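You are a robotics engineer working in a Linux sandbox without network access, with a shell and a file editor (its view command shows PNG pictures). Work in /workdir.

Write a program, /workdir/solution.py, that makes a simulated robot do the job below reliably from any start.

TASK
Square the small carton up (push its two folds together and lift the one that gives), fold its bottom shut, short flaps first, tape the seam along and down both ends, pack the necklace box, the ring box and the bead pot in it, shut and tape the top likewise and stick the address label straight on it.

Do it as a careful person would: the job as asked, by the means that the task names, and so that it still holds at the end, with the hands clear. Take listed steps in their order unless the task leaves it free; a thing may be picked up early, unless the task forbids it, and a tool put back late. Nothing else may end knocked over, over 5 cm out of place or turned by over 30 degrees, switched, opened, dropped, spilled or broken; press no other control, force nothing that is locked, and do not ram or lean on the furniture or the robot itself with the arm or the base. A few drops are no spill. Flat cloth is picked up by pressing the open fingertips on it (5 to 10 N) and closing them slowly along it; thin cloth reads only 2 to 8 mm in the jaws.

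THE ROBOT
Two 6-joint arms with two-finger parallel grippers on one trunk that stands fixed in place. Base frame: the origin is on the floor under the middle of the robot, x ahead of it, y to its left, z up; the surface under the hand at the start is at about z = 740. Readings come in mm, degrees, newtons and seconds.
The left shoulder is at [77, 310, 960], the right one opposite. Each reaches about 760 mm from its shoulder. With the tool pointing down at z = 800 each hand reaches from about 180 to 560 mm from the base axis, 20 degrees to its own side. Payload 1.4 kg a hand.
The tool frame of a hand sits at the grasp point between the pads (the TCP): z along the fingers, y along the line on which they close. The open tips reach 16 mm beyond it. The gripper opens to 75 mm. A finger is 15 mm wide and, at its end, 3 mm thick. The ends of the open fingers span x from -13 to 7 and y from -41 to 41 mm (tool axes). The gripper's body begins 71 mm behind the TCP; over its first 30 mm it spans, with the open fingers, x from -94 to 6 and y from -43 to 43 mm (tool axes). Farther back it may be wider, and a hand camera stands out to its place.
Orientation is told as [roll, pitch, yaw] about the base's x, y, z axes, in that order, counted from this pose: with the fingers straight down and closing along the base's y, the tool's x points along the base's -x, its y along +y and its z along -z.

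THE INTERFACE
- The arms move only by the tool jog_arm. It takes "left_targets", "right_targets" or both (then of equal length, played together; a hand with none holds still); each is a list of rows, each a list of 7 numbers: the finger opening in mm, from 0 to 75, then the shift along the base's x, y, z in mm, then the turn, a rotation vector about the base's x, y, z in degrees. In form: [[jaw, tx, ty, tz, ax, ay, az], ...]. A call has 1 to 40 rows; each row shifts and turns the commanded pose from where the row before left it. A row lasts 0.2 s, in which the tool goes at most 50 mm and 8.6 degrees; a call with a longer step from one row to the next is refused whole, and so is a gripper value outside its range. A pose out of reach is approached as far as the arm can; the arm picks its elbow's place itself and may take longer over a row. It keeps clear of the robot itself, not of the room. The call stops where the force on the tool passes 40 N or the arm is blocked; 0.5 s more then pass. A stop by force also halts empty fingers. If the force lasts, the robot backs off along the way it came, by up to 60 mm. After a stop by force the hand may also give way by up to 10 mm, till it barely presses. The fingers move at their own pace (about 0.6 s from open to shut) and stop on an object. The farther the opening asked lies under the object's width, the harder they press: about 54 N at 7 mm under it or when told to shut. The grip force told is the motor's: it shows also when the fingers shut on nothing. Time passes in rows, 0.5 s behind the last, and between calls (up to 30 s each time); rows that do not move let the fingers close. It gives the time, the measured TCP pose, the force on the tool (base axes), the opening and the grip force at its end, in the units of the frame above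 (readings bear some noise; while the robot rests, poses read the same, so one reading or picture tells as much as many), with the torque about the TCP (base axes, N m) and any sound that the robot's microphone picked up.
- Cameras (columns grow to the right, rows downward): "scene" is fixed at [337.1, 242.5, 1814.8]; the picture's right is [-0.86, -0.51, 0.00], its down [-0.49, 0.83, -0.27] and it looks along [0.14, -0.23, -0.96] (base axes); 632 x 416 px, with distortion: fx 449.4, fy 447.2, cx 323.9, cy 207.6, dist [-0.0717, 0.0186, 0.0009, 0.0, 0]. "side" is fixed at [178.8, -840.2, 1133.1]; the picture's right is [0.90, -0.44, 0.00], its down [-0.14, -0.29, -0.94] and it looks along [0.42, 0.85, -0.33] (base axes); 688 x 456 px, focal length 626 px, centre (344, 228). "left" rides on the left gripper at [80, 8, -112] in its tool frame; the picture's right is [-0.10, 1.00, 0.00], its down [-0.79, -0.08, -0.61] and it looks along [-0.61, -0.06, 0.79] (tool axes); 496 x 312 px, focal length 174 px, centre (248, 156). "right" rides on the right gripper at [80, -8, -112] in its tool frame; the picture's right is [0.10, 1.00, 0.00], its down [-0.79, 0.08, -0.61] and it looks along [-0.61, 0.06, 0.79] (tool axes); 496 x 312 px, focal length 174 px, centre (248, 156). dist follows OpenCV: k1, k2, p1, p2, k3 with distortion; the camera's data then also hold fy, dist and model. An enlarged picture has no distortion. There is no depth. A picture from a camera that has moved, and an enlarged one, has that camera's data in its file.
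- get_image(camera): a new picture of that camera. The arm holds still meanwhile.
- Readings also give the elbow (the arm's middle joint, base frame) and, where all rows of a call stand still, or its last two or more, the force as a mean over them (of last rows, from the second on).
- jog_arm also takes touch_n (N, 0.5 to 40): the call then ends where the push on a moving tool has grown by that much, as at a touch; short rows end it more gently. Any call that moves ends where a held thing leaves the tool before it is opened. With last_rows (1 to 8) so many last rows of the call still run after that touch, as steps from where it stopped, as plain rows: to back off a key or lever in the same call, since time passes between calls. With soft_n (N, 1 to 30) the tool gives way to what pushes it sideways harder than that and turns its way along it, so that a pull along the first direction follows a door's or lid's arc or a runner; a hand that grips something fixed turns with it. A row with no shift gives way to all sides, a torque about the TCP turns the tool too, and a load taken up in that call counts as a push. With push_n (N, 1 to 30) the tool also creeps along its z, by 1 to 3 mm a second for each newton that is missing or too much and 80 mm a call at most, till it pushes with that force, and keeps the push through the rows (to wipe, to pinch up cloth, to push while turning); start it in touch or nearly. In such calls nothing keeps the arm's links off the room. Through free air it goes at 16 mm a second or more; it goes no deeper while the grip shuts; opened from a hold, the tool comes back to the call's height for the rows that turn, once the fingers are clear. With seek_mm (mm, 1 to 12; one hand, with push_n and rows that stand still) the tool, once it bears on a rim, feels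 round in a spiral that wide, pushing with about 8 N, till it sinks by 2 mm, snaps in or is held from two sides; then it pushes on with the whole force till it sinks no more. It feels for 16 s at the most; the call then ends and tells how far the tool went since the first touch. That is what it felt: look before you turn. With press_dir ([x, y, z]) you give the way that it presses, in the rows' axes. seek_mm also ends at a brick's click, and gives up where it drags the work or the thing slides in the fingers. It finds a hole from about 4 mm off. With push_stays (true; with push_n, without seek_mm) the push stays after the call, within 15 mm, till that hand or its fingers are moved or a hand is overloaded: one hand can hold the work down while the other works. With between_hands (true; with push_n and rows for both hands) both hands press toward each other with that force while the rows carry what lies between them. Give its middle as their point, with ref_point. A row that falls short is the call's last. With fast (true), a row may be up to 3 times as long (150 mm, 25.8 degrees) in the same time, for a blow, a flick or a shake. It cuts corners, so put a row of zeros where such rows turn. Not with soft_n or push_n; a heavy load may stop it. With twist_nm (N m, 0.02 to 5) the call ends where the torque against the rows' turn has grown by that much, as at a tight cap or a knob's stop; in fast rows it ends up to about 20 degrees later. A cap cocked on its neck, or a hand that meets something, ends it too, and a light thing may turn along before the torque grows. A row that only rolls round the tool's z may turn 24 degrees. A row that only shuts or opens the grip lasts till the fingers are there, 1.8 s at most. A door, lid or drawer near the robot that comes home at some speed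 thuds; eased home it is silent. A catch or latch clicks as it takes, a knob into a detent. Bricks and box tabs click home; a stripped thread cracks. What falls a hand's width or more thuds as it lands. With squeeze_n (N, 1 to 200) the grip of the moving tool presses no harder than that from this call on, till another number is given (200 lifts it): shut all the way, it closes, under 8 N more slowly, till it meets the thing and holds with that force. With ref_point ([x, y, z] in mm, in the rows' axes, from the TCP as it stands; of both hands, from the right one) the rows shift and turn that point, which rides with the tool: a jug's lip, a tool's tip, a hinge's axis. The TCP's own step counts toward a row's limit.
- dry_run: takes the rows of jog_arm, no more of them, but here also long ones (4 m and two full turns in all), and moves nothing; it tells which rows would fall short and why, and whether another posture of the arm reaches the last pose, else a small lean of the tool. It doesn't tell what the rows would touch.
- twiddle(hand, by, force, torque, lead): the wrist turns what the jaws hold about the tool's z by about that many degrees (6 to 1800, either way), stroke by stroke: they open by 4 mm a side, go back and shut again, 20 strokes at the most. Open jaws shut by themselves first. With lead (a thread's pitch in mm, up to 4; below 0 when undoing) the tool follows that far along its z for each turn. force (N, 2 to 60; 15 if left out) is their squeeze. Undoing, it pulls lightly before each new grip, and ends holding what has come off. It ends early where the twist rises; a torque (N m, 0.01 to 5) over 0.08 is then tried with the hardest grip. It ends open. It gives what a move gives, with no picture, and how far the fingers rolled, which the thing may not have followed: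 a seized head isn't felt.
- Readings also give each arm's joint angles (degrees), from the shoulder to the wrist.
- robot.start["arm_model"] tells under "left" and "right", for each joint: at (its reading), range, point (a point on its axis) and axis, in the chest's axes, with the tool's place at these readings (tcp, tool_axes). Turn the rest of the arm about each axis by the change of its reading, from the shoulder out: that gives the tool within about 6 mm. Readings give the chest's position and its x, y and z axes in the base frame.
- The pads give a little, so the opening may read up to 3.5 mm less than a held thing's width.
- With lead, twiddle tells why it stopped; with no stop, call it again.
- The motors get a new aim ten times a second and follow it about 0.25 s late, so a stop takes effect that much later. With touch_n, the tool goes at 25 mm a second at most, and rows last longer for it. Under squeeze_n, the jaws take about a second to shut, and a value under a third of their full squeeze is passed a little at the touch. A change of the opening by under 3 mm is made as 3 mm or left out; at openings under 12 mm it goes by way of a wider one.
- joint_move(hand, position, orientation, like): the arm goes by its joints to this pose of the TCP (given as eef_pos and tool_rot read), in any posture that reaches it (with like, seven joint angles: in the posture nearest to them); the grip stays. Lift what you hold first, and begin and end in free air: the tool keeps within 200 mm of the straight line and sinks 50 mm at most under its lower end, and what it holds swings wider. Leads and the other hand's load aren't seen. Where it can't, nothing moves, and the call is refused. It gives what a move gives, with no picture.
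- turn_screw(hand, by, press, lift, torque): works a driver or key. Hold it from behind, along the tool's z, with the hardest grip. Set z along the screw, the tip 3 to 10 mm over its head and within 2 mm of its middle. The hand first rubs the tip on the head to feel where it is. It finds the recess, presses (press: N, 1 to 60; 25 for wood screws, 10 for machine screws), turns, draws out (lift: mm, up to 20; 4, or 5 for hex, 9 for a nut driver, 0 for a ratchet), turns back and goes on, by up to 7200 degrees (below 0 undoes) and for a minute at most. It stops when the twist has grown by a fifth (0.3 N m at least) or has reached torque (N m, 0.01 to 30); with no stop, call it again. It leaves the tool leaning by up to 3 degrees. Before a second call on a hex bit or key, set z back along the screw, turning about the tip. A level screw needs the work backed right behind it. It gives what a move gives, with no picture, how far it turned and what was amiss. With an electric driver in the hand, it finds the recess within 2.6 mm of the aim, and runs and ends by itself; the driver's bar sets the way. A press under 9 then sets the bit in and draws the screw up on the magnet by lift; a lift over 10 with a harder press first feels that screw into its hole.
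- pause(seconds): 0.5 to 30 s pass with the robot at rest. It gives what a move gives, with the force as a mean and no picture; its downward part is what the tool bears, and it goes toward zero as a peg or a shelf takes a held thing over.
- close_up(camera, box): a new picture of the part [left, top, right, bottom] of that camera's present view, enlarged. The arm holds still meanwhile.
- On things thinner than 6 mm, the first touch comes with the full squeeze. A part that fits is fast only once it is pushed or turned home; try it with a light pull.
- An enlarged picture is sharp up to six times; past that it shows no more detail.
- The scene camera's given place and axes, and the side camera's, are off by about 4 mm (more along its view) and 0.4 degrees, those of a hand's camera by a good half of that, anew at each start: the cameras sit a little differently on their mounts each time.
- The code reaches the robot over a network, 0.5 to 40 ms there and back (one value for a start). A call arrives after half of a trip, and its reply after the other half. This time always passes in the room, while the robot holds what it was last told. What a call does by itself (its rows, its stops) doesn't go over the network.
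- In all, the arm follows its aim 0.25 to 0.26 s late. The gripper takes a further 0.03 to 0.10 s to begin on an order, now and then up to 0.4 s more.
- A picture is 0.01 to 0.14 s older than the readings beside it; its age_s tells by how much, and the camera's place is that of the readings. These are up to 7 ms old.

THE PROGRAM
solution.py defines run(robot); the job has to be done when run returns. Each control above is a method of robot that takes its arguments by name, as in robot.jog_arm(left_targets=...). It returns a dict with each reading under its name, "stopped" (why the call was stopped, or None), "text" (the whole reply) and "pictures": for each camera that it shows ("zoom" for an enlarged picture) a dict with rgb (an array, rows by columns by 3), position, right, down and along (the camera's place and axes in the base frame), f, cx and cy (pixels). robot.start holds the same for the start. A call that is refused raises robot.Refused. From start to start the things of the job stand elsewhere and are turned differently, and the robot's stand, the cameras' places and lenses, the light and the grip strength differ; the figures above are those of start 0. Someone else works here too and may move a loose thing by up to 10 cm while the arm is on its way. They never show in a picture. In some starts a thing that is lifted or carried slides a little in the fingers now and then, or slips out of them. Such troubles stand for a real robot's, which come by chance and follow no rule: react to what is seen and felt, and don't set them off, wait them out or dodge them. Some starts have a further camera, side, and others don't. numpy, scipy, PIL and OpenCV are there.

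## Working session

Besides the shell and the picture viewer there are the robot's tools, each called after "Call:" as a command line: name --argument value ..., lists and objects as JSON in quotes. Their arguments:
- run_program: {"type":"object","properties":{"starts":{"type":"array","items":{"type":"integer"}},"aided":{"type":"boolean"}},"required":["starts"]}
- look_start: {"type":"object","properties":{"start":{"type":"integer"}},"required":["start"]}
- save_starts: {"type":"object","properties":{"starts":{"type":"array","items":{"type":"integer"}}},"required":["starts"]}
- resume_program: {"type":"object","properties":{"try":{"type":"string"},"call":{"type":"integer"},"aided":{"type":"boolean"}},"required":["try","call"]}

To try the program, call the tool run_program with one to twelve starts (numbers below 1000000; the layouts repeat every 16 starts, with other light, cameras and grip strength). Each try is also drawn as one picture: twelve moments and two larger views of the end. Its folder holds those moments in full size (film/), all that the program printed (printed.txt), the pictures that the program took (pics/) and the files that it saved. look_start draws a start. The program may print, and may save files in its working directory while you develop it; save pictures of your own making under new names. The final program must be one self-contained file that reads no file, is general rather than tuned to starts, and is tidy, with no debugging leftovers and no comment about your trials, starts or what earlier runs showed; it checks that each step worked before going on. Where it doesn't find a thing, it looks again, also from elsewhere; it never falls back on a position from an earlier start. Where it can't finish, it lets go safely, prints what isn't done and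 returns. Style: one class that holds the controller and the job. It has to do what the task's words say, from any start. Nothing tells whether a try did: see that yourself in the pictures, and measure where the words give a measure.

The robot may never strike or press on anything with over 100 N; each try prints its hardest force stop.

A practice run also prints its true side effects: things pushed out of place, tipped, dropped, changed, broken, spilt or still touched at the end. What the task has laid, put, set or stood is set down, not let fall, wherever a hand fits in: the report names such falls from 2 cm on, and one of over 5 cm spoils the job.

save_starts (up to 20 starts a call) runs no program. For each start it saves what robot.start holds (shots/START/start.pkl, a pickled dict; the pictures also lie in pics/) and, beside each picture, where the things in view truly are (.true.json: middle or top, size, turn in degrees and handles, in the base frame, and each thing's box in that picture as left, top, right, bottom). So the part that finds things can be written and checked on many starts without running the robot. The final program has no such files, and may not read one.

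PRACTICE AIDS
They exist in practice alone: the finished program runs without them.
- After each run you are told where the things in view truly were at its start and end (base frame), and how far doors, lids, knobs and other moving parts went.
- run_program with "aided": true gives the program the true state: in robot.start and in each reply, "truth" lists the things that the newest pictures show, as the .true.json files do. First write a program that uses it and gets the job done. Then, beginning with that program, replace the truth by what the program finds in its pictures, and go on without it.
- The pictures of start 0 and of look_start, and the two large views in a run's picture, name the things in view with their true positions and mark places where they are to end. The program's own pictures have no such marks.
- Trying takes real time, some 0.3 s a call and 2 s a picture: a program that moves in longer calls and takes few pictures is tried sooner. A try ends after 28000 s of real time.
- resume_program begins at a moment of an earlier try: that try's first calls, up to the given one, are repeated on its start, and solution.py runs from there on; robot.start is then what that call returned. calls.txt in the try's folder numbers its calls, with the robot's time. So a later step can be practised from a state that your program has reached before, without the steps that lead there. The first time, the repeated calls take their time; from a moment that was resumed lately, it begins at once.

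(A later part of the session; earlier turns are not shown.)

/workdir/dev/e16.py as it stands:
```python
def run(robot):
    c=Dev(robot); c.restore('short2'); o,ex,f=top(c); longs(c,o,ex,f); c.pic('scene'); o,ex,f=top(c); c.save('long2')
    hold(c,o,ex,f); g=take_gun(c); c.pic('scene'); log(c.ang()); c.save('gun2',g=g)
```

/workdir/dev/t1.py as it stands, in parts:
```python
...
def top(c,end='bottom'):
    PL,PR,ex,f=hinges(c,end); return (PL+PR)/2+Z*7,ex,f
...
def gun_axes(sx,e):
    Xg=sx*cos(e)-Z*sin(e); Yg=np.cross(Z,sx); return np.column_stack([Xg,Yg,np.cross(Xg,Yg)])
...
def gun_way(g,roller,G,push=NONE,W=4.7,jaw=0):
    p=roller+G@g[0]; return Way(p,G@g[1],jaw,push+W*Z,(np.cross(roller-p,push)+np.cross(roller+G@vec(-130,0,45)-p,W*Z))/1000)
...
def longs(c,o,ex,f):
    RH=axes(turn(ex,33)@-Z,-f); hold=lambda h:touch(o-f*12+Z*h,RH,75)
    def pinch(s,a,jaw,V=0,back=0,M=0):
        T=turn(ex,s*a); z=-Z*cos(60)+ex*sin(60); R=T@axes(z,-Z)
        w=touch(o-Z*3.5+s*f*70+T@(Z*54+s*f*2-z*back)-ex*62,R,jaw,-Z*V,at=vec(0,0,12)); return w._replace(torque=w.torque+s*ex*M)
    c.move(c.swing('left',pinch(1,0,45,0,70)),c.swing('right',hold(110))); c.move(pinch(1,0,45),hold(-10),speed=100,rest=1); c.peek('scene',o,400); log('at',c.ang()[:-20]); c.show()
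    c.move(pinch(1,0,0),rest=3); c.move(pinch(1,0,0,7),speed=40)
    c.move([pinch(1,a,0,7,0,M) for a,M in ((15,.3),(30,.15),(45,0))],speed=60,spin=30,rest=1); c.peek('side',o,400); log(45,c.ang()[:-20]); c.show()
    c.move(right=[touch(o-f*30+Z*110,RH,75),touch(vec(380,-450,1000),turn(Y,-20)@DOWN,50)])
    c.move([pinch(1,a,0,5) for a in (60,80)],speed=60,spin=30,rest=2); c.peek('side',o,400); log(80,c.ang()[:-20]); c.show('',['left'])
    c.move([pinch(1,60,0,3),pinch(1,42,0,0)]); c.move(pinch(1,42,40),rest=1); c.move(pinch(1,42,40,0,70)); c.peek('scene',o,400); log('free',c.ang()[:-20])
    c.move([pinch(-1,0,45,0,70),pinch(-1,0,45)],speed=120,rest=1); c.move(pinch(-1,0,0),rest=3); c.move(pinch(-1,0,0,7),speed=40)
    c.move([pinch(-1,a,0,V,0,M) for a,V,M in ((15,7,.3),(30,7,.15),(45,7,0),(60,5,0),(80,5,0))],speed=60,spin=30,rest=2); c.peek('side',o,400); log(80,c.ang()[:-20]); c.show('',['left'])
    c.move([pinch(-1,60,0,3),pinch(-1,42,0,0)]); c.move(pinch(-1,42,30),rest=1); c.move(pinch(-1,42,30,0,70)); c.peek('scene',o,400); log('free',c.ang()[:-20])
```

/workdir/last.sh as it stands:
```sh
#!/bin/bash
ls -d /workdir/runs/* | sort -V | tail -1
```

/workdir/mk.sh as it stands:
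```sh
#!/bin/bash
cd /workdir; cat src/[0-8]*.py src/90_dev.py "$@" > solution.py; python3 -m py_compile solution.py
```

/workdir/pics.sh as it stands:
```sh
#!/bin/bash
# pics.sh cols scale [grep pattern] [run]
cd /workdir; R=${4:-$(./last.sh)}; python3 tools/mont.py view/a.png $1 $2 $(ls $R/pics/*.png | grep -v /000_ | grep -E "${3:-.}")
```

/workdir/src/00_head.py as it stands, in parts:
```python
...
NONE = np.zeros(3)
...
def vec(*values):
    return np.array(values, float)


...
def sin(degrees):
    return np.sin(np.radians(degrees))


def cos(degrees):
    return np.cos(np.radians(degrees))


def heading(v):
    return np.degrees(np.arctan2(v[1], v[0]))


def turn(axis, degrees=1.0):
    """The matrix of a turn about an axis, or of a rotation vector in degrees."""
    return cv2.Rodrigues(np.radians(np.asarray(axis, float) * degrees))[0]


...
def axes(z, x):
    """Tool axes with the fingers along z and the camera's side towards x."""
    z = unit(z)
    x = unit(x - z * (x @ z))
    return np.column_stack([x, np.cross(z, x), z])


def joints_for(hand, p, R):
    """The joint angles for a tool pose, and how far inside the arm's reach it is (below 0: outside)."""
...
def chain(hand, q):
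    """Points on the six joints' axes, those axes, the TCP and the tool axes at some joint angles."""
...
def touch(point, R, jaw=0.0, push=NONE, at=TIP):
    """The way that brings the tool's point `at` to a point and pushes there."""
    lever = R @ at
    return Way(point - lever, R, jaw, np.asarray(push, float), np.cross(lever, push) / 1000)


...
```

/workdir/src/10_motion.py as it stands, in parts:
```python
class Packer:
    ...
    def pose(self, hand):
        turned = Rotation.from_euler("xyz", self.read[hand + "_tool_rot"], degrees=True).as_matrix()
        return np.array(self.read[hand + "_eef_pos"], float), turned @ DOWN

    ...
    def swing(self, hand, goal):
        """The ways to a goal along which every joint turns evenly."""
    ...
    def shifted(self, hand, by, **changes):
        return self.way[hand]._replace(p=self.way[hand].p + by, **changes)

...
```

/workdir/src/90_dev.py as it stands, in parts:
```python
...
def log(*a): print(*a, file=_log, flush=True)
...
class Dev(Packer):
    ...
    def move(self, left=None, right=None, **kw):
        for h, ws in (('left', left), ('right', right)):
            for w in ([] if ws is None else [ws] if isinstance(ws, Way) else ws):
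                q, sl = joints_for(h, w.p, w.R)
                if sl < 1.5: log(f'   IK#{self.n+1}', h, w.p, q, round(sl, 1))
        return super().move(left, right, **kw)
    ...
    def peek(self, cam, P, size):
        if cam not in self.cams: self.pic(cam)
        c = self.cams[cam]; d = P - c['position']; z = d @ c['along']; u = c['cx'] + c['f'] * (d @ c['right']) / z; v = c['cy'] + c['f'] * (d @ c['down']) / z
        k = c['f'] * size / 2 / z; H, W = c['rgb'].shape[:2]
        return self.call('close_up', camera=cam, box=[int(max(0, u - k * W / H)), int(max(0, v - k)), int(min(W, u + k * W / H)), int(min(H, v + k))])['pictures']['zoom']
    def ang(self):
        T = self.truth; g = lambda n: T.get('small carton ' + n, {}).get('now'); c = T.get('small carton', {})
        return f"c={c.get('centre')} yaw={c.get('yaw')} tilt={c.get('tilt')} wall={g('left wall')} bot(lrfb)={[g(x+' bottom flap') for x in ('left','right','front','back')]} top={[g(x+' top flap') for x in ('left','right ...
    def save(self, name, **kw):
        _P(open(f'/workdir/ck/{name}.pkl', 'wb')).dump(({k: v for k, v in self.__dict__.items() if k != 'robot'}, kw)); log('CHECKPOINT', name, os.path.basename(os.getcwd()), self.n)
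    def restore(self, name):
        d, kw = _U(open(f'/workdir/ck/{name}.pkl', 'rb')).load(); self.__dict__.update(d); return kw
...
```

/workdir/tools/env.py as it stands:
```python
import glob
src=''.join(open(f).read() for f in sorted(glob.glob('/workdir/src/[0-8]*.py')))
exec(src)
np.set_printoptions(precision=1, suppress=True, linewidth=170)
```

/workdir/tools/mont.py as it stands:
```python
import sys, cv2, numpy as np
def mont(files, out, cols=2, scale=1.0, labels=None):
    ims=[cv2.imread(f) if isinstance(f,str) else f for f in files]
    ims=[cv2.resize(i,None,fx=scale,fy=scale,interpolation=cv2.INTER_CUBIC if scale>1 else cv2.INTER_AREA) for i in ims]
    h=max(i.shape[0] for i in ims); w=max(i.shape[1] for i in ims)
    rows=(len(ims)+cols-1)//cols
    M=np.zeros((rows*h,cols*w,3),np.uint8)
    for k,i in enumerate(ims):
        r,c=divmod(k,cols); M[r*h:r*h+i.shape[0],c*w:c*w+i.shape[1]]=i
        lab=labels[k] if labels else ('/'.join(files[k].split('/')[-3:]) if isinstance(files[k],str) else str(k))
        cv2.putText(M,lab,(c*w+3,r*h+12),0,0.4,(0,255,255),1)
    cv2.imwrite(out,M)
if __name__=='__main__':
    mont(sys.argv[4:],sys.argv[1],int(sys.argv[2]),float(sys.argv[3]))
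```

Call:
resume_program --try "037_start2" --call 71 --aided true

```text
start 2: the program ran to its end; ended at 122 s after 23 calls; force stops 0; side effects: order carton back bottom is still touched; order carton front bottom is still touched; picture: runs/040_start2/film.png
truly, at the start (base frame, mm): small carton middle [438.0, -122.0, 742.0], turned -90.0 degrees; necklace box middle [497.0, 101.0, 753.0], turned 110.0 degrees; small carton inside top [394.0, -122.0, 813.0], turned -90.0 degrees; ring box middle [560.0, 265.0, 758.0], turned 19.0 degrees; bead pot middle [370.0, 194.0, 767.0], turned -110.0 degrees; address label middle [660.0, 131.0, 815.0], turned -120.0 degrees; small carton left bottom flap middle [356.0, -91.0, 748.0], turned to 0.0 degrees (shut 90.0, open 0.0); small carton front bottom flap middle [352.0, -122.0, 742.0], turned to 0.0 degrees (shut 90.0, open 0.0); small carton left wall middle [439.0, -92.0, 748.0], turned to 2.0 degrees (shut 90.0, open 0.0); small carton back bottom flap middle [351.0, -261.0, 751.0], turned to 0.0 degrees (shut 90.0, open 0.0); small carton right bottom flap middle [355.0, -292.0, 744.0], turned to -0.0 degrees (shut 90.0, open 0.0); small carton back wall middle [437.0, -262.0, 751.0], turned to 178.0 degrees (shut 90.0, open 0.0); small carton left top flap middle [521.0, -93.0, 748.0], turned to 0.0 degrees (shut 90.0, open 0.0); small carton right wall middle [437.0, -293.0, 744.0], turned to 2.0 degrees (shut 90.0, open 0.0); small carton front top flap middle [525.0, -123.0, 742.0], turned to 0.0 degrees (shut 90.0, open 0.0); small carton back top flap middle [524.0, -263.0, 751.0], turned to 0.0 degrees (shut 90.0, open 0.0)
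truly, at the end (base frame, mm): small carton middle [347.0, -257.0, 866.0], turned -49.0 degrees; necklace box middle [497.0, 101.0, 753.0], turned 110.0 degrees; small carton inside top [381.0, -214.0, 931.0], turned -49.0 degrees; ring box middle [560.0, 265.0, 758.0], turned 19.0 degrees; bead pot middle [370.0, 194.0, 767.0], turned -110.0 degrees; address label middle [660.0, 131.0, 815.0], turned -120.0 degrees; small carton left bottom flap middle [337.0, -167.0, 924.0], turned to 85.8 degrees (shut 90.0, open 0.0); small carton back bottom flap middle [404.0, -191.0, 970.0], turned to 53.9 degrees (shut 90.0, open 0.0); small carton left wall middle [332.0, -135.0, 873.0], turned to 88.2 degrees (shut 90.0, open 0.0); small carton back wall middle [448.0, -166.0, 912.0], turned to 91.8 degrees (shut 90.0, open 0.0); small carton front bottom flap middle [316.0, -266.0, 947.0], turned to -1.8 degrees (shut 90.0, open 0.0); small carton right bottom flap middle [424.0, -265.0, 945.0], turned to 88.3 degrees (shut 90.0, open 0.0); small carton left top flap middle [360.0, -127.0, 796.0], turned to 0.2 degrees (shut 90.0, open 0.0); small carton back top flap middle [477.0, -158.0, 831.0], turned to 0.7 degrees (shut 90.0, open 0.0); small carton right wall middle [463.0, -288.0, 906.0], turned to 88.2 degrees (shut 90.0, open 0.0); small carton front top flap middle [373.0, -252.0, 784.0], turned to -7.0 degrees (shut 90.0, open 0.0)
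truly, parts that move: small carton left bottom flap turns from 90 (shut) to 0 (open) degrees: 0 at the start, 0 to 102.2 on the way, 85.8 at the end; small carton front bottom flap turns from 90 (shut) to 0 (open) degrees: 0 at the start, -2.3 to 1.4 on the way, -1.8 at the end; small carton left wall turns from 90 (shut) to 0 (open) degrees: 2 at the start, 2 to 88.8 on the way, 88.2 at the end; small carton back bottom flap turns from 90 (shut) to 0 (open) degrees: 0 at the start, -1.4 to 54 on the way, 53.9 at the end; small carton right bottom flap turns from 90 (shut) to 0 (open) degrees: -0 at the start, -0 to 104.1 on the way, 88.3 at the end; small carton back wall turns from 90 (shut) to 0 (open) degrees: 178 at the start, 91.2 to 178 on the way, 91.8 at the end; small carton left top flap turns from 90 (shut) to 0 (open) degrees: 0 at the start, 0 to 0.2 on the way, 0.2 at the end; small carton right wall turns from 90 (shut) to 0 (open) degrees: 2 at the start, 2 to 88.8 on the way, 88.2 at the end
```

```bash
cd /workdir && cat $(./last.sh)/log.txt; ./pics.sh 3 0.7 'zoom'
```

```text
52 c=[350.0, -226.0, 861.0] yaw=-45.0 tilt=90 wall=87.2 bot(lrfb)=[95.3, 93.8, -1.3, 51.8] top=[
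#78  l tip=[ 382.3 -109.4  940.4] err=[-0.6  2.2 -4.7] dr=1.6 F=[ 0.1 -2.6 -3.7] want=[ 0.  0. -5.] w=2.4
60 c=[351.0, -232.0, 862.0] yaw=-45.0 tilt=86 wall=87.2 bot(lrfb)=[98.3, 98.5, -0.3, 53.6] top=[0
#80  l tip=[ 379.  -118.3  944.9] err=[-0.9 -3.7  5.6] dr=4.0 F=[ 2.1 -2.9 -7.5] want=[ 0.  0. -5.] w=2.6
70 c=[360.0, -239.0, 866.0] yaw=-45.0 tilt=80 wall=87.2 bot(lrfb)=[102.2, 104.1, -0.2, 53.4] top=[0
#82  l tip=[ 376.2 -126.6  954.1] err=[-0.7 -9.1 23. ] dr=9.6 F=[  2.1  -3.3 -11.6] want=[ 0.  0. -5.] w=2.8
80 c=[374.0, -232.0, 871.0] yaw=-43.0 tilt=73 wall=87.2 bot(lrfb)=[101.6, 103.5, -0.1, 52.9] top=[0.
#84  l tip=[ 374.  -124.2  965.5] err=[-1.  -4.8 43. ] dr=15.3 F=[  4.2  -4.7 -16. ] want=[ 0.  0. -5.] w=3.0
off c=[360.0, -244.0, 869.0] yaw=-47.0 tilt=71 wall=87.1 bot(lrfb)=[101.5, 103.4, -0.1, 53.2] top=[0
60 c=[360.0, -237.0, 864.0] yaw=-44.0 tilt=85 wall=88.5 bot(lrfb)=[86.0, 88.1, -0.6, 53.8] top=[
42 c=[353.0, -232.0, 862.0] yaw=-44.0 tilt=90 wall=88.8 bot(lrfb)=[84.8, 87.1, -0.6, 42.7] top=[
60 c=[347.0, -237.0, 862.0] yaw=-46.0 tilt=86 wall=88.1 bot(lrfb)=[85.8, 88.4, -1.8, 54.0] top=[0
80 c=[347.0, -257.0, 866.0] yaw=-49.0 tilt=72 wall=88.2 bot(lrfb)=[85.8, 88.3, -1.8, 53.9] top=[0
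```

View /workdir/view/a.png

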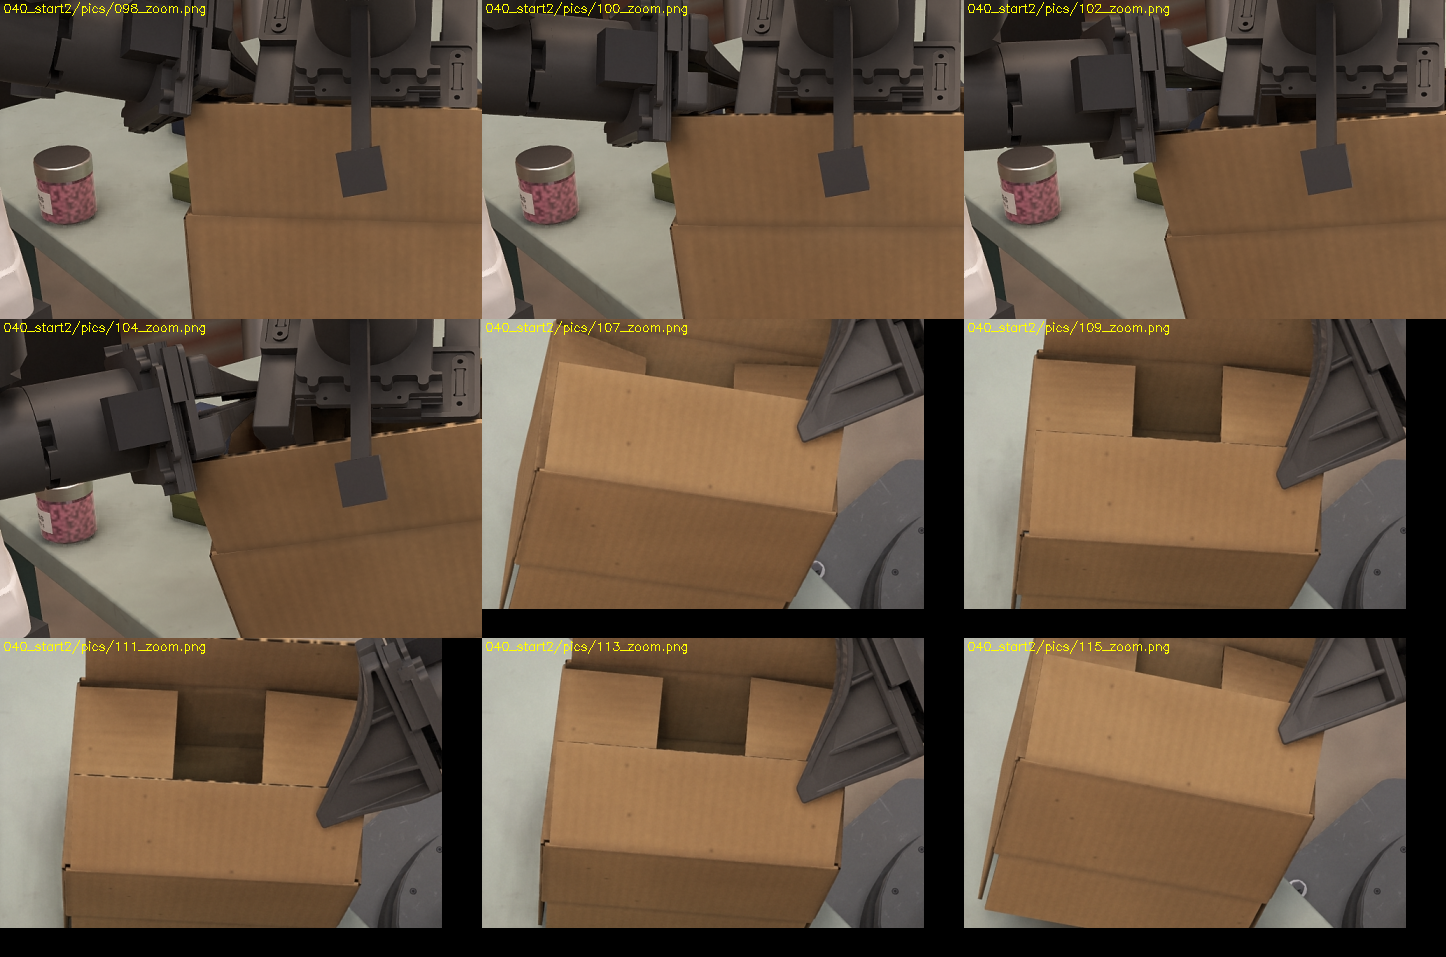

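```bash
cd /workdir && cat tools/guard.py | head -40; cat > /tmp/t.py <<'E'
exec(open('/workdir/tools/env.py').read())
def pinch(o,ex,s,a,psi,back=0,al=-72):
    f=np.cross(Z,ex); T=turn(ex,s*a); z=-Z*cos(psi)+ex*sin(psi); R=T@axes(z,-Z)
    return touch(o-Z*3.5+s*f*70+T@(Z*54+s*f*2-z*back)+ex*al,R,at=vec(0,0,12))
for o,yaw in (((410,-170),-50),((440,-140),-50),((440,-140),-60),((460,-170),-55),((450,-190),-50)):
  ex=vec(cos(yaw),sin(yaw),0)
  for h in (915,843):
    s=''
    for side in (1,-1):
      for psi in (70,80):
        W=[pinch(vec(*o,h),ex,side,a,psi,b) for a,b in ((0,45),(0,0),(40,0),(80,0),(42,45))]
        J=[joints_for('left',w.p,w.R) for w in W]; P=[chain('left',j[0])[0] for j in J]
        s+=f' | {side} {psi}: sl {min(j[1] for j in J):.0f} x4 {min(p[3][0] for p in P):.0f} q3 {max(j[0][2] for j in J):.0f} q4 {min(j[0][3] for j in J):.0f}'
    print(o,yaw,h,s)
# the refused and accepted poses of the stand-up
ex=vec(.18,-.98,0); f=np.cross(Z,ex)
for t,b in ((6,45),(6,0),(15,45),(15,0)):
    w=touch(vec(466,-147,813)-f*(102+b)+Z*72-ex*20,turn(-ex,t)@axes(cos(60)*f+sin(60)*ex,f),at=vec(0,0,12)); q=joints_for('left',w.p,w.R)[0]; print(t,b,q,chain('left',q)[0][2:5].round().tolist())
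E
python3 /tmp/t.py
```

```text
exec(open('/workdir/src/00_head.py').read())
np.set_printoptions(precision=0,suppress=True,linewidth=150)
def segs(h,w):
    q,s=joints_for(h,w.p,w.R); P,_,p,R=chain(h,q)
    return [('upper',P[1],P[2]),('fore',P[2],P[3]),('link',P[3],P[4]),('hand',P[4],P[4]+R@vec(44,0,80)),('fing',P[4]+R@vec(44,0,80),p)],q
def dist(a,b):
    t=np.linspace(0,1,30)[:,None]; A=a[1]+(a[2]-a[1])*t; B=b[1]+(b[2]-b[1])*t
    return np.linalg.norm(A[:,None]-B[None],axis=2).min()
def rep(tag,L,R):
    (a,qa),(b,qb)=segs('left',L),segs('right',R)
    d=sorted((round(dist(x,y)),x[0],y[0]) for x in a for y in b); print(tag,qa,qb,d[:9])
P=turn(Y,-15); b=vec(430,-120,900)
for l,r,g in ((0,0,135),(20,20,0),(35,0,20)): rep((l,r),touch(b+Y*g,P@turn(X,-l)@DOWN),touch(b,P@turn(X,r)@DOWN))
ex=unit(vec(-.15,-.98,0)); f=np.cross(Z,ex); ax=-ex
z=cos(45)*(turn(ax,90)@f)+sin(45)*ex; RR=turn(ax,-20)@turn(f,-38)@np.column_stack([-f,ax,-Z])
print(z.round(2).tolist(),RR[:,2].round(2).tolist())
L=touch(vec(446,-99,895)-ex*101,axes(z,-ex),60,ex*8,at=vec(-6,0,16)); R=touch(vec(446,-99,895)+ex*101,RR,0,-ex*8)
rep('flip',L,R); rep('cmd',Way(*command_for('left',L),0,0,0),Way(*command_for('right',R),0,0,0))
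(410, -170) -50 915  | 1 70: sl 17 x4 174 q3 134 q4 -71 | 1 80: sl 10 x4 176 q3 143 q4 -78 | -1 70: sl 14 x4 158 q3 136 q4 -74 | -1 80: sl 8 x4 147 q3 144 q4 -80
(410, -170) -50 843  | 1 70: sl 5 x4 174 q3 139 q4 -83 | 1 80: sl -3 x4 176 q3 145 q4 -91 | -1 70: sl 2 x4 158 q3 141 q4 -86 | -1 80: sl -5 x4 147 q3 146 q4 -93
(440, -140) -50 915  | 1 70: sl 15 x4 196 q3 137 q4 -73 | 1 80: sl 8 x4 197 q3 145 q4 -80 | -1 70: sl 16 x4 180 q3 136 q4 -72 | -1 80: sl 8 x4 168 q3 145 q4 -80
(440, -140) -50 843  | 1 70: sl 2 x4 196 q3 142 q4 -86 | 1 80: sl -5 x4 197 q3 147 q4 -93 | -1 70: sl 3 x4 180 q3 141 q4 -85 | -1 80: sl -5 x4 168 q3 147 q4 -93
(440, -140) -60 915  | 1 70: sl 12 x4 214 q3 138 q4 -76 | 1 80: sl 6 x4 225 q3 144 q4 -82 | -1 70: sl 21 x4 202 q3 133 q4 -67 | -1 80: sl 12 x4 191 q3 143 q4 -76
(440, -140) -60 843  | 1 70: sl -2 x4 214 q3 143 q4 -90 | 1 80: sl -7 x4 225 q3 146 q4 -95 | -1 70: sl 10 x4 202 q3 141 q4 -78 | -1 80: sl 0 x4 191 q3 149 q4 -88
(460, -170) -55 915  | 1 70: sl 18 x4 224 q3 129 q4 -70 | 1 80: sl 13 x4 232 q3 137 q4 -75 | -1 70: sl 23 x4 210 q3 125 q4 -65 | -1 80: sl 15 x4 199 q3 135 q4 -73
(460, -170) -55 843  | 1 70: sl 7 x4 224 q3 134 q4 -81 | 1 80: sl 1 x4 232 q3 139 q4 -87 | -1 70: sl 12 x4 210 q3 131 q4 -76 | -1 80: sl 4 x4 199 q3 139 q4 -84
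(450, -190) -50 915  | 1 70: sl 22 x4 209 q3 125 q4 -66 | 1 80: sl 16 x4 211 q3 134 q4 -72 | -1 70: sl 21 x4 193 q3 126 q4 -67 | -1 80: sl 15 x4 181 q3 134 q4 -73
(450, -190) -50 843  | 1 70: sl 12 x4 209 q3 130 q4 -76 | 1 80: sl 4 x4 211 q3 136 q4 -84 | -1 70: sl 10 x4 193 q3 131 q4 -78 | -1 80: sl 3 x4 181 q3 136 q4 -85
6 45 [ 72.4  46.4 129.2 -82.4 112.6 -83.6] [[124.0, 99.0, 1142.0], [148.0, 24.0, 902.0], [170.0, -46.0, 898.0]]
6 0 [ 65.5  47.1 127.1 -81.  105.8 -84. ] [[148.0, 106.0, 1140.0], [183.0, 29.0, 902.0], [214.0, -38.0, 898.0]]
15 45 [ 71.8  40.7 130.1 -72.8 111.2 -74.1] [[120.0, 118.0, 1160.0], [151.0, 24.0, 928.0], [173.0, -46.0, 918.0]]
15 0 [ 65.   41.6 127.8 -71.7 104.4 -75.1] [[143.0, 123.0, 1157.0], [187.0, 29.0, 928.0], [218.0, -38.0, 918.0]]
```

```bash
cd /workdir && python3 - <<'E'
s=open('dev/t1.py').read()
s=s.replace("z=-Z*cos(60)+ex*sin(60); R=T@axes(z,-Z)","z=-Z*cos(70)+ex*sin(70); R=T@axes(z,-Z)").replace("-z*back)-ex*62","-z*back)-ex*82").replace("0,70)","0,45)")
s=s.replace("c.move(c.swing('left',pinch(1,0,45,0,45)),","c.move(c.swing('left',pinch(1,0,45,0,60)),")
s=s.replace("for a in (60,80)],speed=60","for a in (60,84)],speed=60").replace("(60,5,0),(80,5,0)","(60,5,0),(84,5,0)")
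open('dev/t1.py','w').write(s)
E
./mk.sh dev/t1.py dev/e16.py
```

```text
(no output)
```

Call:
resume_program --try "037_start2" --call 71 --aided true

```text
start 2: the program ran to its end; ended at 164 s after 43 calls; force stops 0; side effects: order carton back bottom is still touched; order carton front bottom is still touched; order gun is still touched; picture: runs/041_start2/film.png
truly, at the start (base frame, mm): small carton middle [438.0, -122.0, 742.0], turned -90.0 degrees; necklace box middle [497.0, 101.0, 753.0], turned 110.0 degrees; small carton inside top [394.0, -122.0, 813.0], turned -90.0 degrees; ring box middle [560.0, 265.0, 758.0], turned 19.0 degrees; bead pot middle [370.0, 194.0, 767.0], turned -110.0 degrees; address label middle [660.0, 131.0, 815.0], turned -120.0 degrees; small carton left bottom flap middle [356.0, -91.0, 748.0], turned to 0.0 degrees (shut 90.0, open 0.0); small carton front bottom flap middle [352.0, -122.0, 742.0], turned to 0.0 degrees (shut 90.0, open 0.0); small carton left wall middle [439.0, -92.0, 748.0], turned to 2.0 degrees (shut 90.0, open 0.0); small carton back bottom flap middle [351.0, -261.0, 751.0], turned to 0.0 degrees (shut 90.0, open 0.0); small carton right bottom flap middle [355.0, -292.0, 744.0], turned to -0.0 degrees (shut 90.0, open 0.0); small carton back wall middle [437.0, -262.0, 751.0], turned to 178.0 degrees (shut 90.0, open 0.0); small carton left top flap middle [521.0, -93.0, 748.0], turned to 0.0 degrees (shut 90.0, open 0.0); small carton right wall middle [437.0, -293.0, 744.0], turned to 2.0 degrees (shut 90.0, open 0.0); small carton front top flap middle [525.0, -123.0, 742.0], turned to 0.0 degrees (shut 90.0, open 0.0); small carton back top flap middle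 [524.0, -263.0, 751.0], turned to 0.0 degrees (shut 90.0, open 0.0)
truly, at the end (base frame, mm): small carton middle [357.0, -228.0, 862.0], turned -46.0 degrees; necklace box middle [497.0, 101.0, 753.0], turned 110.0 degrees; small carton inside top [409.0, -178.0, 906.0], turned -46.0 degrees; ring box middle [560.0, 265.0, 758.0], turned 19.0 degrees; bead pot middle [370.0, 194.0, 767.0], turned -110.0 degrees; address label middle [660.0, 131.0, 815.0], turned -120.0 degrees; small carton left bottom flap middle [363.0, -131.0, 908.0], turned to 90.0 degrees (shut 90.0, open 0.0); red tape gun middle [526.0, -483.0, 883.0], turned 42.0 degrees; small carton front bottom flap middle [383.0, -203.0, 912.0], turned to 90.3 degrees (shut 90.0, open 0.0); small carton left wall middle [339.0, -105.0, 861.0], turned to 89.3 degrees (shut 90.0, open 0.0); small carton back bottom flap middle [436.0, -154.0, 913.0], turned to 89.5 degrees (shut 90.0, open 0.0); small carton back wall middle [462.0, -129.0, 862.0], turned to 90.7 degrees (shut 90.0, open 0.0); small carton right bottom flap middle [455.0, -226.0, 909.0], turned to 90.0 degrees (shut 90.0, open 0.0); small carton left top flap middle [339.0, -105.0, 779.0], turned to 0.2 degrees (shut 90.0, open 0.0); small carton front top flap middle [358.0, -227.0, 775.0], turned to 1.1 degrees (shut 90.0, open 0.0); small carton right wall middle [480.0, -252.0, 862.0], turned to 89.3 degrees (shut 90.0, open 0.0)
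truly, parts that move: small carton left bottom flap turns from 90 (shut) to 0 (open) degrees: 0 at the start, 0 to 96.9 on the way, 90 at the end; small carton front bottom flap turns from 90 (shut) to 0 (open) degrees: 0 at the start, -1.5 to 90.3 on the way, 90.3 at the end; small carton left wall turns from 90 (shut) to 0 (open) degrees: 2 at the start, 2 to 89.9 on the way, 89.3 at the end; small carton back bottom flap turns from 90 (shut) to 0 (open) degrees: 0 at the start, -1.4 to 89.5 on the way, 89.5 at the end; small carton right bottom flap turns from 90 (shut) to 0 (open) degrees: -0 at the start, -0 to 96.1 on the way, 90 at the end; small carton back wall turns from 90 (shut) to 0 (open) degrees: 178 at the start, 90.1 to 178 on the way, 90.7 at the end; small carton left top flap turns from 90 (shut) to 0 (open) degrees: 0 at the start, 0 to 0.2 on the way, 0.2 at the end; small carton right wall turns from 90 (shut) to 0 (open) degrees: 2 at the start, 2 to 89.9 on the way, 89.3 at the end
```

```bash
cd /workdir && cat $(./last.sh)/log.txt; ./pics.sh 4 0.5 'zoom|scene'
```

```text
at c=[350.0, -224.0, 861.0] yaw=-45.0 tilt=90 wall=88.6 bot(lrfb)=[96.6, 95.9, 1.0, -1.4] top=[
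#74  l tip=[396.7 -65.1 961.6] err=[-2.1  3.1 -2.5] dr=0.6 F=[ 0.7 -0.9 -0.6] want=[0. 0. 0.] w=45.2
#74  r tip=[ 395.1 -181.   910. ] err=[1.1 1.9 5. ] dr=1.0 F=[-0.   0.6 -2.7] want=[0. 0. 0.] w=75.0
45 c=[350.0, -224.0, 861.0] yaw=-45.0 tilt=90 wall=87.5 bot(lrfb)=[96.8, 96.1, 0.8, 45.3] top=[
#78  l tip=[371.2 -93.3 945.8] err=[-0.7  1.4 -4.4] dr=1.1 F=[-0.3 -0.7 -5.9] want=[ 0.  0. -7.] w=2.6
#78  r tip=[ 395.2 -181.   909.8] err=[1.2 1.9 4.8] dr=1.0 F=[ 0.4 -0.1 -1.8] want=[0. 0. 0.] w=75.0
80 c=[349.0, -223.0, 862.0] yaw=-44.0 tilt=90 wall=87.2 bot(lrfb)=[88.9, 89.5, 0.6, 83.6] top=[
#81  l tip=[ 360.5 -104.1  917.4] err=[ 0.3  2.1 -1.6] dr=1.1 F=[ 0.4 -1.6 -5.2] want=[ 0.  0. -5.] w=2.6
free c=[349.0, -224.0, 861.0] yaw=-45.0 tilt=90 wall=87.3 bot(lrfb)=[83.2, 88.4, 0.6, 41.9] top=[
80 c=[352.0, -228.0, 862.0] yaw=-46.0 tilt=90 wall=89.9 bot(lrfb)=[89.2, 89.2, 83.1, 34.2] top=[
#90  l tip=[ 328.3 -133.1  918.5] err=[-6.5 -1.8 -0.5] dr=1.1 F=[ 0.1 -0.6 -5.4] want=[ 0.  0. -5.] w=2.6
free c=[356.0, -227.0, 861.0] yaw=-45.0 tilt=90 wall=89.6 bot(lrfb)=[86.1, 85.5, 41.2, 34.2] top=[0
CHECKPOINT long2 041_start2 95
held c=[357.0, -228.0, 862.0] yaw=-46.0 tilt=90 wall=89.3 bot(lrfb)=[90.0, 90.0, 90.3, 89.5] top=[0.2, -0.0, 1.0, 1.0]
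#98  l tip=[ 364.  -137.5  915.6] err=[-4.1  0.6  0.6] dr=0.6 F=[  0.1   1.  -13.1] want=[  0.   0. -12.] w=39.6
#111 grip r tip=[ 506.9 -528.   747.3] err=[ 0.8 -1.4  4.8] dr=0.4 F=[ 1.3 -1.7 -1. ] want=[0. 0. 0.] w=21.8
g [-191.8    6.2   30.1] [-0.4  0.9  0.1]
c=[357.0, -228.0, 862.0] yaw=-46.0 tilt=90 wall=89.3 bot(lrfb)=[90.0, 90.0, 90.3, 89.5] top=[0.2, -0.0, 1.1, 1.0]
CHECKPOINT gun2 041_start2 114
```

View /workdir/view/a.png

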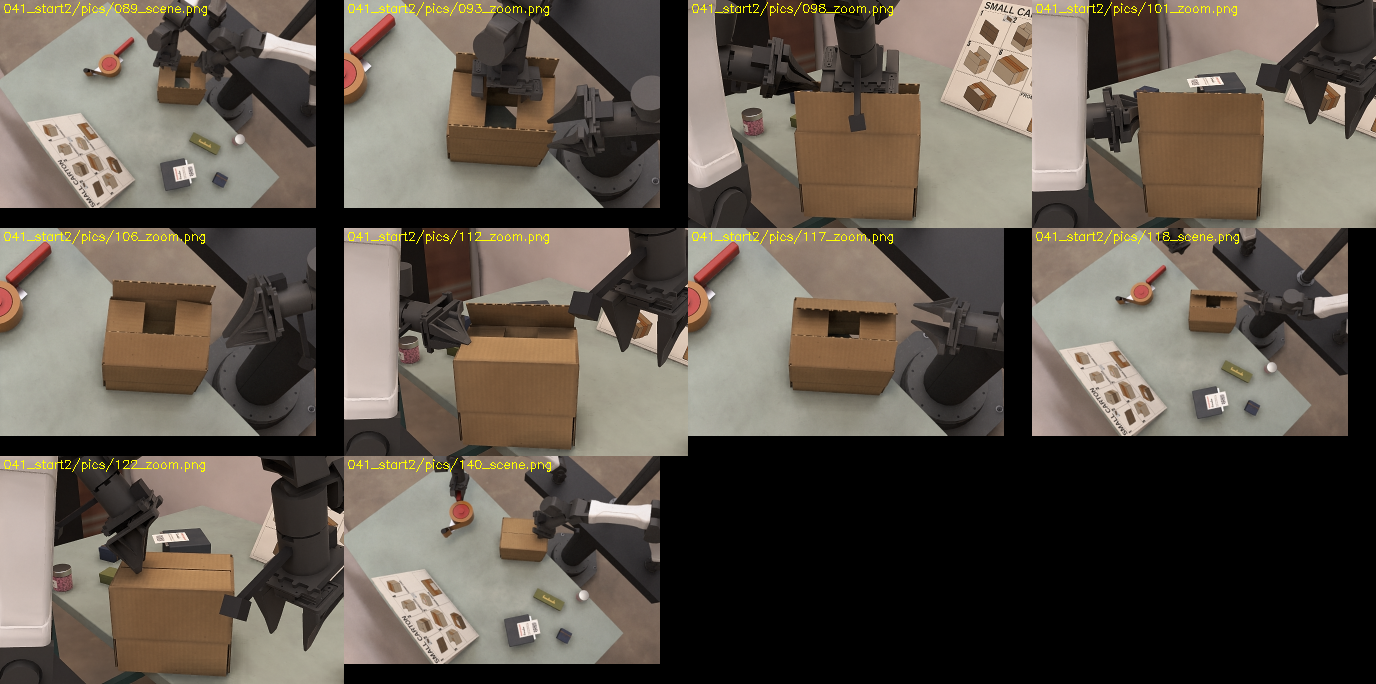

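```bash
cd /workdir && cat > dev/e18.py <<'E'
def run(robot):
    c=Dev(robot); g=c.restore('gun2')['g']; o,ex,f=top(c); log(o,heading(ex)); seen=set(c.truth)
    def at(s,e,F,gap=0,drag=0):
        """s: path length from the right edge (below 0: down the first wall)"""
        arc=19
        if s<0: P,n=o+ex*103.5+Z*s,ex
        elif s<arc: P,n=o+ex*103.5,ex*cos(90*s/arc)+Z*sin(90*s/arc)
        elif s<arc+207: P,n=o+ex*(103.5-s+arc),Z
        elif s<2*arc+207: t=90*(s-arc-207)/arc; P,n=o-ex*103.5,Z*cos(t)-ex*sin(t)
        else: P,n=o-ex*103.5-Z*(s-2*arc-207),-ex
        return gun_way(g,P+n*(12+gap),gun_axes(ex,e),-n*F+np.cross(n,f)*drag)
    def go(tag,ways,left=None,cam='side',**kw):
        ok=c.move(left,ways,**{'speed':40,'rest':1,**kw}); p,R=c.pose('right'); G=R@g[1].T; d=p-G@g[0]-o
        c.peek(cam,o+ex*(d@ex)*.6,300); log(tag,ok,f'roller al={d@ex:.0f} f={d@f:.0f} z={d[2]:.0f} e={np.degrees(np.arcsin(-G[2,0])):.0f} F=',-vec(*c.read['right_ft_force'])-Z*4.7,c.ang()[:-26])
        for k in set(c.truth)-seen: log('   NEW',c.truth[k])
    go('near',c.swing('right',at(-55,88,0,40)),speed=200)
    go('touch',[at(-55,88,0,6),at(-55,88,3)],speed=25)
    go('up',[at(-30,88,3),at(0,88,3)])
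    go('edge',[at(6,88,3),at(13,88,4),at(19,88,5),at(45,88,5)])
    go('top',[at(90,88,5)],cam='scene'); c.save('tape2',g=g)
    RL=axes(turn(ex,-30)@(-Z*cos(35)+ex*sin(35)),-ex)
    c.move(c.shifted('left',Z*40,force=NONE,torque=NONE),speed=80); c.peek('scene',o,300); log('let go',c.ang())
E
./mk.sh dev/t1.py dev/e18.py
```

```text
(no output)
```

Call:
resume_program --try "041_start2" --call 114 --aided true

```text
start 2: the program ran to its end; ended at 184 s after 12 calls; force stops 0; side effects: order gun is still touched; picture: runs/042_start2/film.png
truly, at the start (base frame, mm): small carton middle [438.0, -122.0, 742.0], turned -90.0 degrees; necklace box middle [497.0, 101.0, 753.0], turned 110.0 degrees; small carton inside top [394.0, -122.0, 813.0], turned -90.0 degrees; ring box middle [560.0, 265.0, 758.0], turned 19.0 degrees; bead pot middle [370.0, 194.0, 767.0], turned -110.0 degrees; address label middle [660.0, 131.0, 815.0], turned -120.0 degrees; small carton left bottom flap middle [356.0, -91.0, 748.0], turned to 0.0 degrees (shut 90.0, open 0.0); small carton front bottom flap middle [352.0, -122.0, 742.0], turned to 0.0 degrees (shut 90.0, open 0.0); small carton left wall middle [439.0, -92.0, 748.0], turned to 2.0 degrees (shut 90.0, open 0.0); small carton back bottom flap middle [351.0, -261.0, 751.0], turned to 0.0 degrees (shut 90.0, open 0.0); small carton right bottom flap middle [355.0, -292.0, 744.0], turned to -0.0 degrees (shut 90.0, open 0.0); small carton back wall middle [437.0, -262.0, 751.0], turned to 178.0 degrees (shut 90.0, open 0.0); small carton left top flap middle [521.0, -93.0, 748.0], turned to 0.0 degrees (shut 90.0, open 0.0); small carton right wall middle [437.0, -293.0, 744.0], turned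 to 2.0 degrees (shut 90.0, open 0.0); small carton front top flap middle [525.0, -123.0, 742.0], turned to 0.0 degrees (shut 90.0, open 0.0); small carton back top flap middle [524.0, -263.0, 751.0], turned to 0.0 degrees (shut 90.0, open 0.0)
truly, at the end (base frame, mm): small carton middle [354.0, -226.0, 861.0], turned -47.0 degrees; necklace box middle [497.0, 101.0, 753.0], turned 110.0 degrees; small carton inside top [406.0, -177.0, 906.0], turned -47.0 degrees; ring box middle [560.0, 265.0, 758.0], turned 19.0 degrees; bead pot middle [370.0, 194.0, 767.0], turned -110.0 degrees; address label middle [660.0, 131.0, 815.0], turned -120.0 degrees; small carton left bottom flap middle [361.0, -129.0, 908.0], turned to 90.0 degrees (shut 90.0, open 0.0); red tape gun middle [463.0, -245.0, 1069.0], turned -107.0 degrees; small carton front bottom flap middle [380.0, -201.0, 912.0], turned to 90.3 degrees (shut 90.0, open 0.0); small carton back bottom flap middle [434.0, -153.0, 912.0], turned to 90.3 degrees (shut 90.0, open 0.0); small carton left wall middle [337.0, -103.0, 861.0], turned to 89.4 degrees (shut 90.0, open 0.0); small carton back wall middle [460.0, -129.0, 861.0], turned to 90.6 degrees (shut 90.0, open 0.0); small carton right bottom flap middle [452.0, -225.0, 908.0], turned to 90.0 degrees (shut 90.0, open 0.0); small carton left top flap middle [337.0, -103.0, 779.0], turned to 0.2 degrees (shut 90.0, open 0.0); small carton right wall middle [476.0, -252.0, 861.0], turned to 89.4 degrees (shut 90.0, open 0.0); small carton front top flap middle [354.0, -225.0, 775.0], turned to 1.3 degrees (shut 90.0, open 0.0)
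truly, parts that move: small carton left bottom flap turns from 90 (shut) to 0 (open) degrees: 0 at the start, 0 to 96.9 on the way, 90 at the end; small carton front bottom flap turns from 90 (shut) to 0 (open) degrees: 0 at the start, -1.5 to 90.3 on the way, 90.3 at the end; small carton left wall turns from 90 (shut) to 0 (open) degrees: 2 at the start, 2 to 89.9 on the way, 89.4 at the end; small carton back bottom flap turns from 90 (shut) to 0 (open) degrees: 0 at the start, -1.4 to 90.3 on the way, 90.3 at the end; small carton right bottom flap turns from 90 (shut) to 0 (open) degrees: -0 at the start, -0 to 96.1 on the way, 90 at the end; small carton back wall turns from 90 (shut) to 0 (open) degrees: 178 at the start, 90.1 to 178 on the way, 90.6 at the end; small carton left top flap turns from 90 (shut) to 0 (open) degrees: 0 at the start, 0 to 0.2 on the way, 0.2 at the end; small carton right wall turns from 90 (shut) to 0 (open) degrees: 2 at the start, 2 to 89.9 on the way, 89.4 at the end
```

```bash
cd /workdir && cat $(./last.sh)/log.txt; ./pics.sh 3 0.7 'zoom'
```

```text
[ 409.5 -178.5  915.5] -46.193489423982044
   !#115 heard: rip, rip, snap
near True roller al=153 f=4 z=-44 e=87 F= [ 1.1 -0.2 -1. ] c=[357.0, -228.0, 861.0] yaw=-46.0 tilt=90 wall=89.5 bot(lrfb)=[90.0, 90.1, 90.3, 90.3]
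touch True roller al=118 f=2 z=-53 e=87 F= [0.3 1.6 0.2] c=[356.0, -228.0, 862.0] yaw=-46.0 tilt=90 wall=89.5 bot(lrfb)=[90.0, 90.1, 90.3, 90.3]
up True roller al=115 f=-0 z=-4 e=88 F= [-1.5  2.2 -0.6] c=[354.0, -227.0, 862.0] yaw=-46.0 tilt=89 wall=89.5 bot(lrfb)=[90.0, 90.1, 90.3, 90.3]
edge True roller al=116 f=-9 z=-1 e=83 F= [-2.7  3.9 -2.2] c=[354.0, -226.0, 862.0] yaw=-46.0 tilt=89 wall=89.4 bot(lrfb)=[90.0, 90.1, 90.3, 90.3]
   !#123 heard: rip
top True roller al=50 f=-0 z=10 e=86 F= [-1.5  1.3 -4.4] c=[356.0, -228.0, 862.0] yaw=-46.0 tilt=90 wall=89.4 bot(lrfb)=[90.0, 90.1, 90.3, 90.3]
CHECKPOINT tape2 042_start2 124
let go c=[354.0, -226.0, 861.0] yaw=-47.0 tilt=90 wall=89.4 bot(lrfb)=[90.0, 90.0, 90.3, 90.3] top=[0.2, -0.0, 1.3, 1.0]
```

View /workdir/view/a.png

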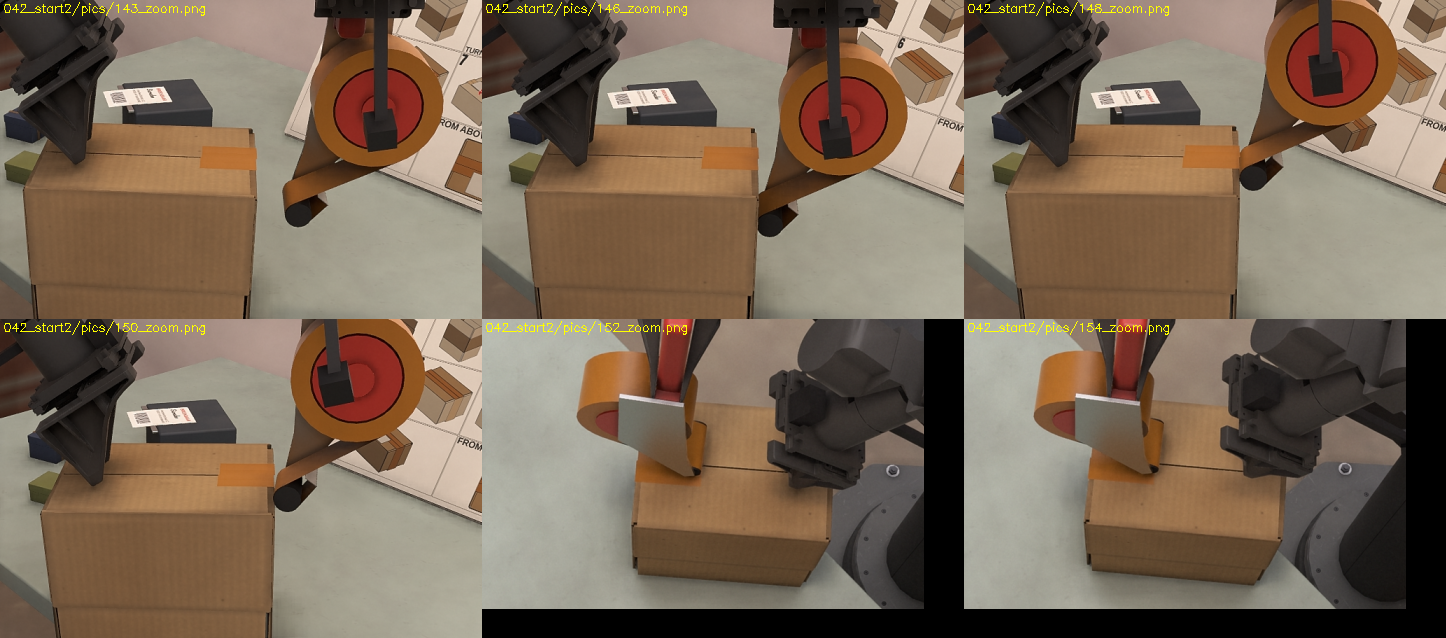

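```bash
cd /workdir && cat >> dev/t1.py <<'E'
class Tape:
    def __init__(s,c,g,o,ex): s.c,s.g,s.o,s.ex,s.f=c,g,o,ex,np.cross(Z,ex); s.seen=set(c.truth)
    def at(t,s,e,F,gap=0,drag=0,side=0):
        """s: path length from the right edge (below 0: down the first wall)"""
        arc=19; o,ex,f=t.o,t.ex,t.f
        if s<0: P,n=o+ex*103.5+Z*s,ex
        elif s<arc: P,n=o+ex*103.5,ex*cos(90*s/arc)+Z*sin(90*s/arc)
        elif s<arc+207: P,n=o+ex*(103.5-s+arc),Z
        elif s<2*arc+207: a=90*(s-arc-207)/arc; P,n=o-ex*103.5,Z*cos(a)-ex*sin(a)
        else: P,n=o-ex*103.5-Z*(s-2*arc-207),-ex
        return gun_way(t.g,P+n*(12+gap)+f*side,gun_axes(ex,e),-n*F+np.cross(n,f)*drag)
    def go(t,tag,ways,left=None,cam='side',**kw):
        c,g,o,ex,f=t.c,t.g,t.o,t.ex,t.f
        ok=c.move(left,ways,**{'speed':40,'rest':1,**kw}); p,R=c.pose('right'); G=R@g[1].T; d=p-G@g[0]-o; F=-vec(*c.read['right_ft_force'])-Z*4.7
        if cam: c.peek(cam,o+ex*(d@ex)*.6,260)
        log(tag,ok,f'roller al={d@ex:.0f} f={d@f:.0f} z={d[2]:.0f} e={np.degrees(np.arctan2(-G[2,0],G[:,0]@ex)):.0f} F={F@ex:.1f},{F@f:.1f},{F[2]:.1f}',c.ang()[:-26] if cam else '')
        for k in set(c.truth)-t.seen: log('   NEW',c.truth[k])
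E
cat > dev/e18.py <<'E'
def run(robot):
    c=Dev(robot); g=c.restore('gun2')['g']; o,ex,f=top(c); t=Tape(c,g,o,ex); at,go=t.at,t.go
    c.move(right=c.shifted('right',Z*150)); go('high',c.swing('right',at(-55,88,0,60)._replace(p=at(-55,88,0,60).p+Z*110)),speed=200,cam=None)
    go('near',at(-55,88,0,40),speed=150,cam=None); c.save('near2',g=g)
    go('touch',[at(-55,88,0,6),at(-55,88,3)],speed=25,cam=None)
    go('3N',[at(-40,88,3)],cam=None); go('5N',[at(-40,88,5),at(-25,88,5)],cam=None); go('7N',[at(-25,88,7),at(-8,88,7,0,2)])
    go('edge',[at(6,88,6,0,4),at(13,88,5,0,4),at(19,88,5,0,4)])
    go('top',[at(45,88,5,0,3),at(90,88,5,0,3)]); c.save('tape2',g=g)
    c.peek('side',o+ex*103-Z*30,120)
E
./mk.sh dev/t1.py dev/e18.py
```

```text
(no output)
```

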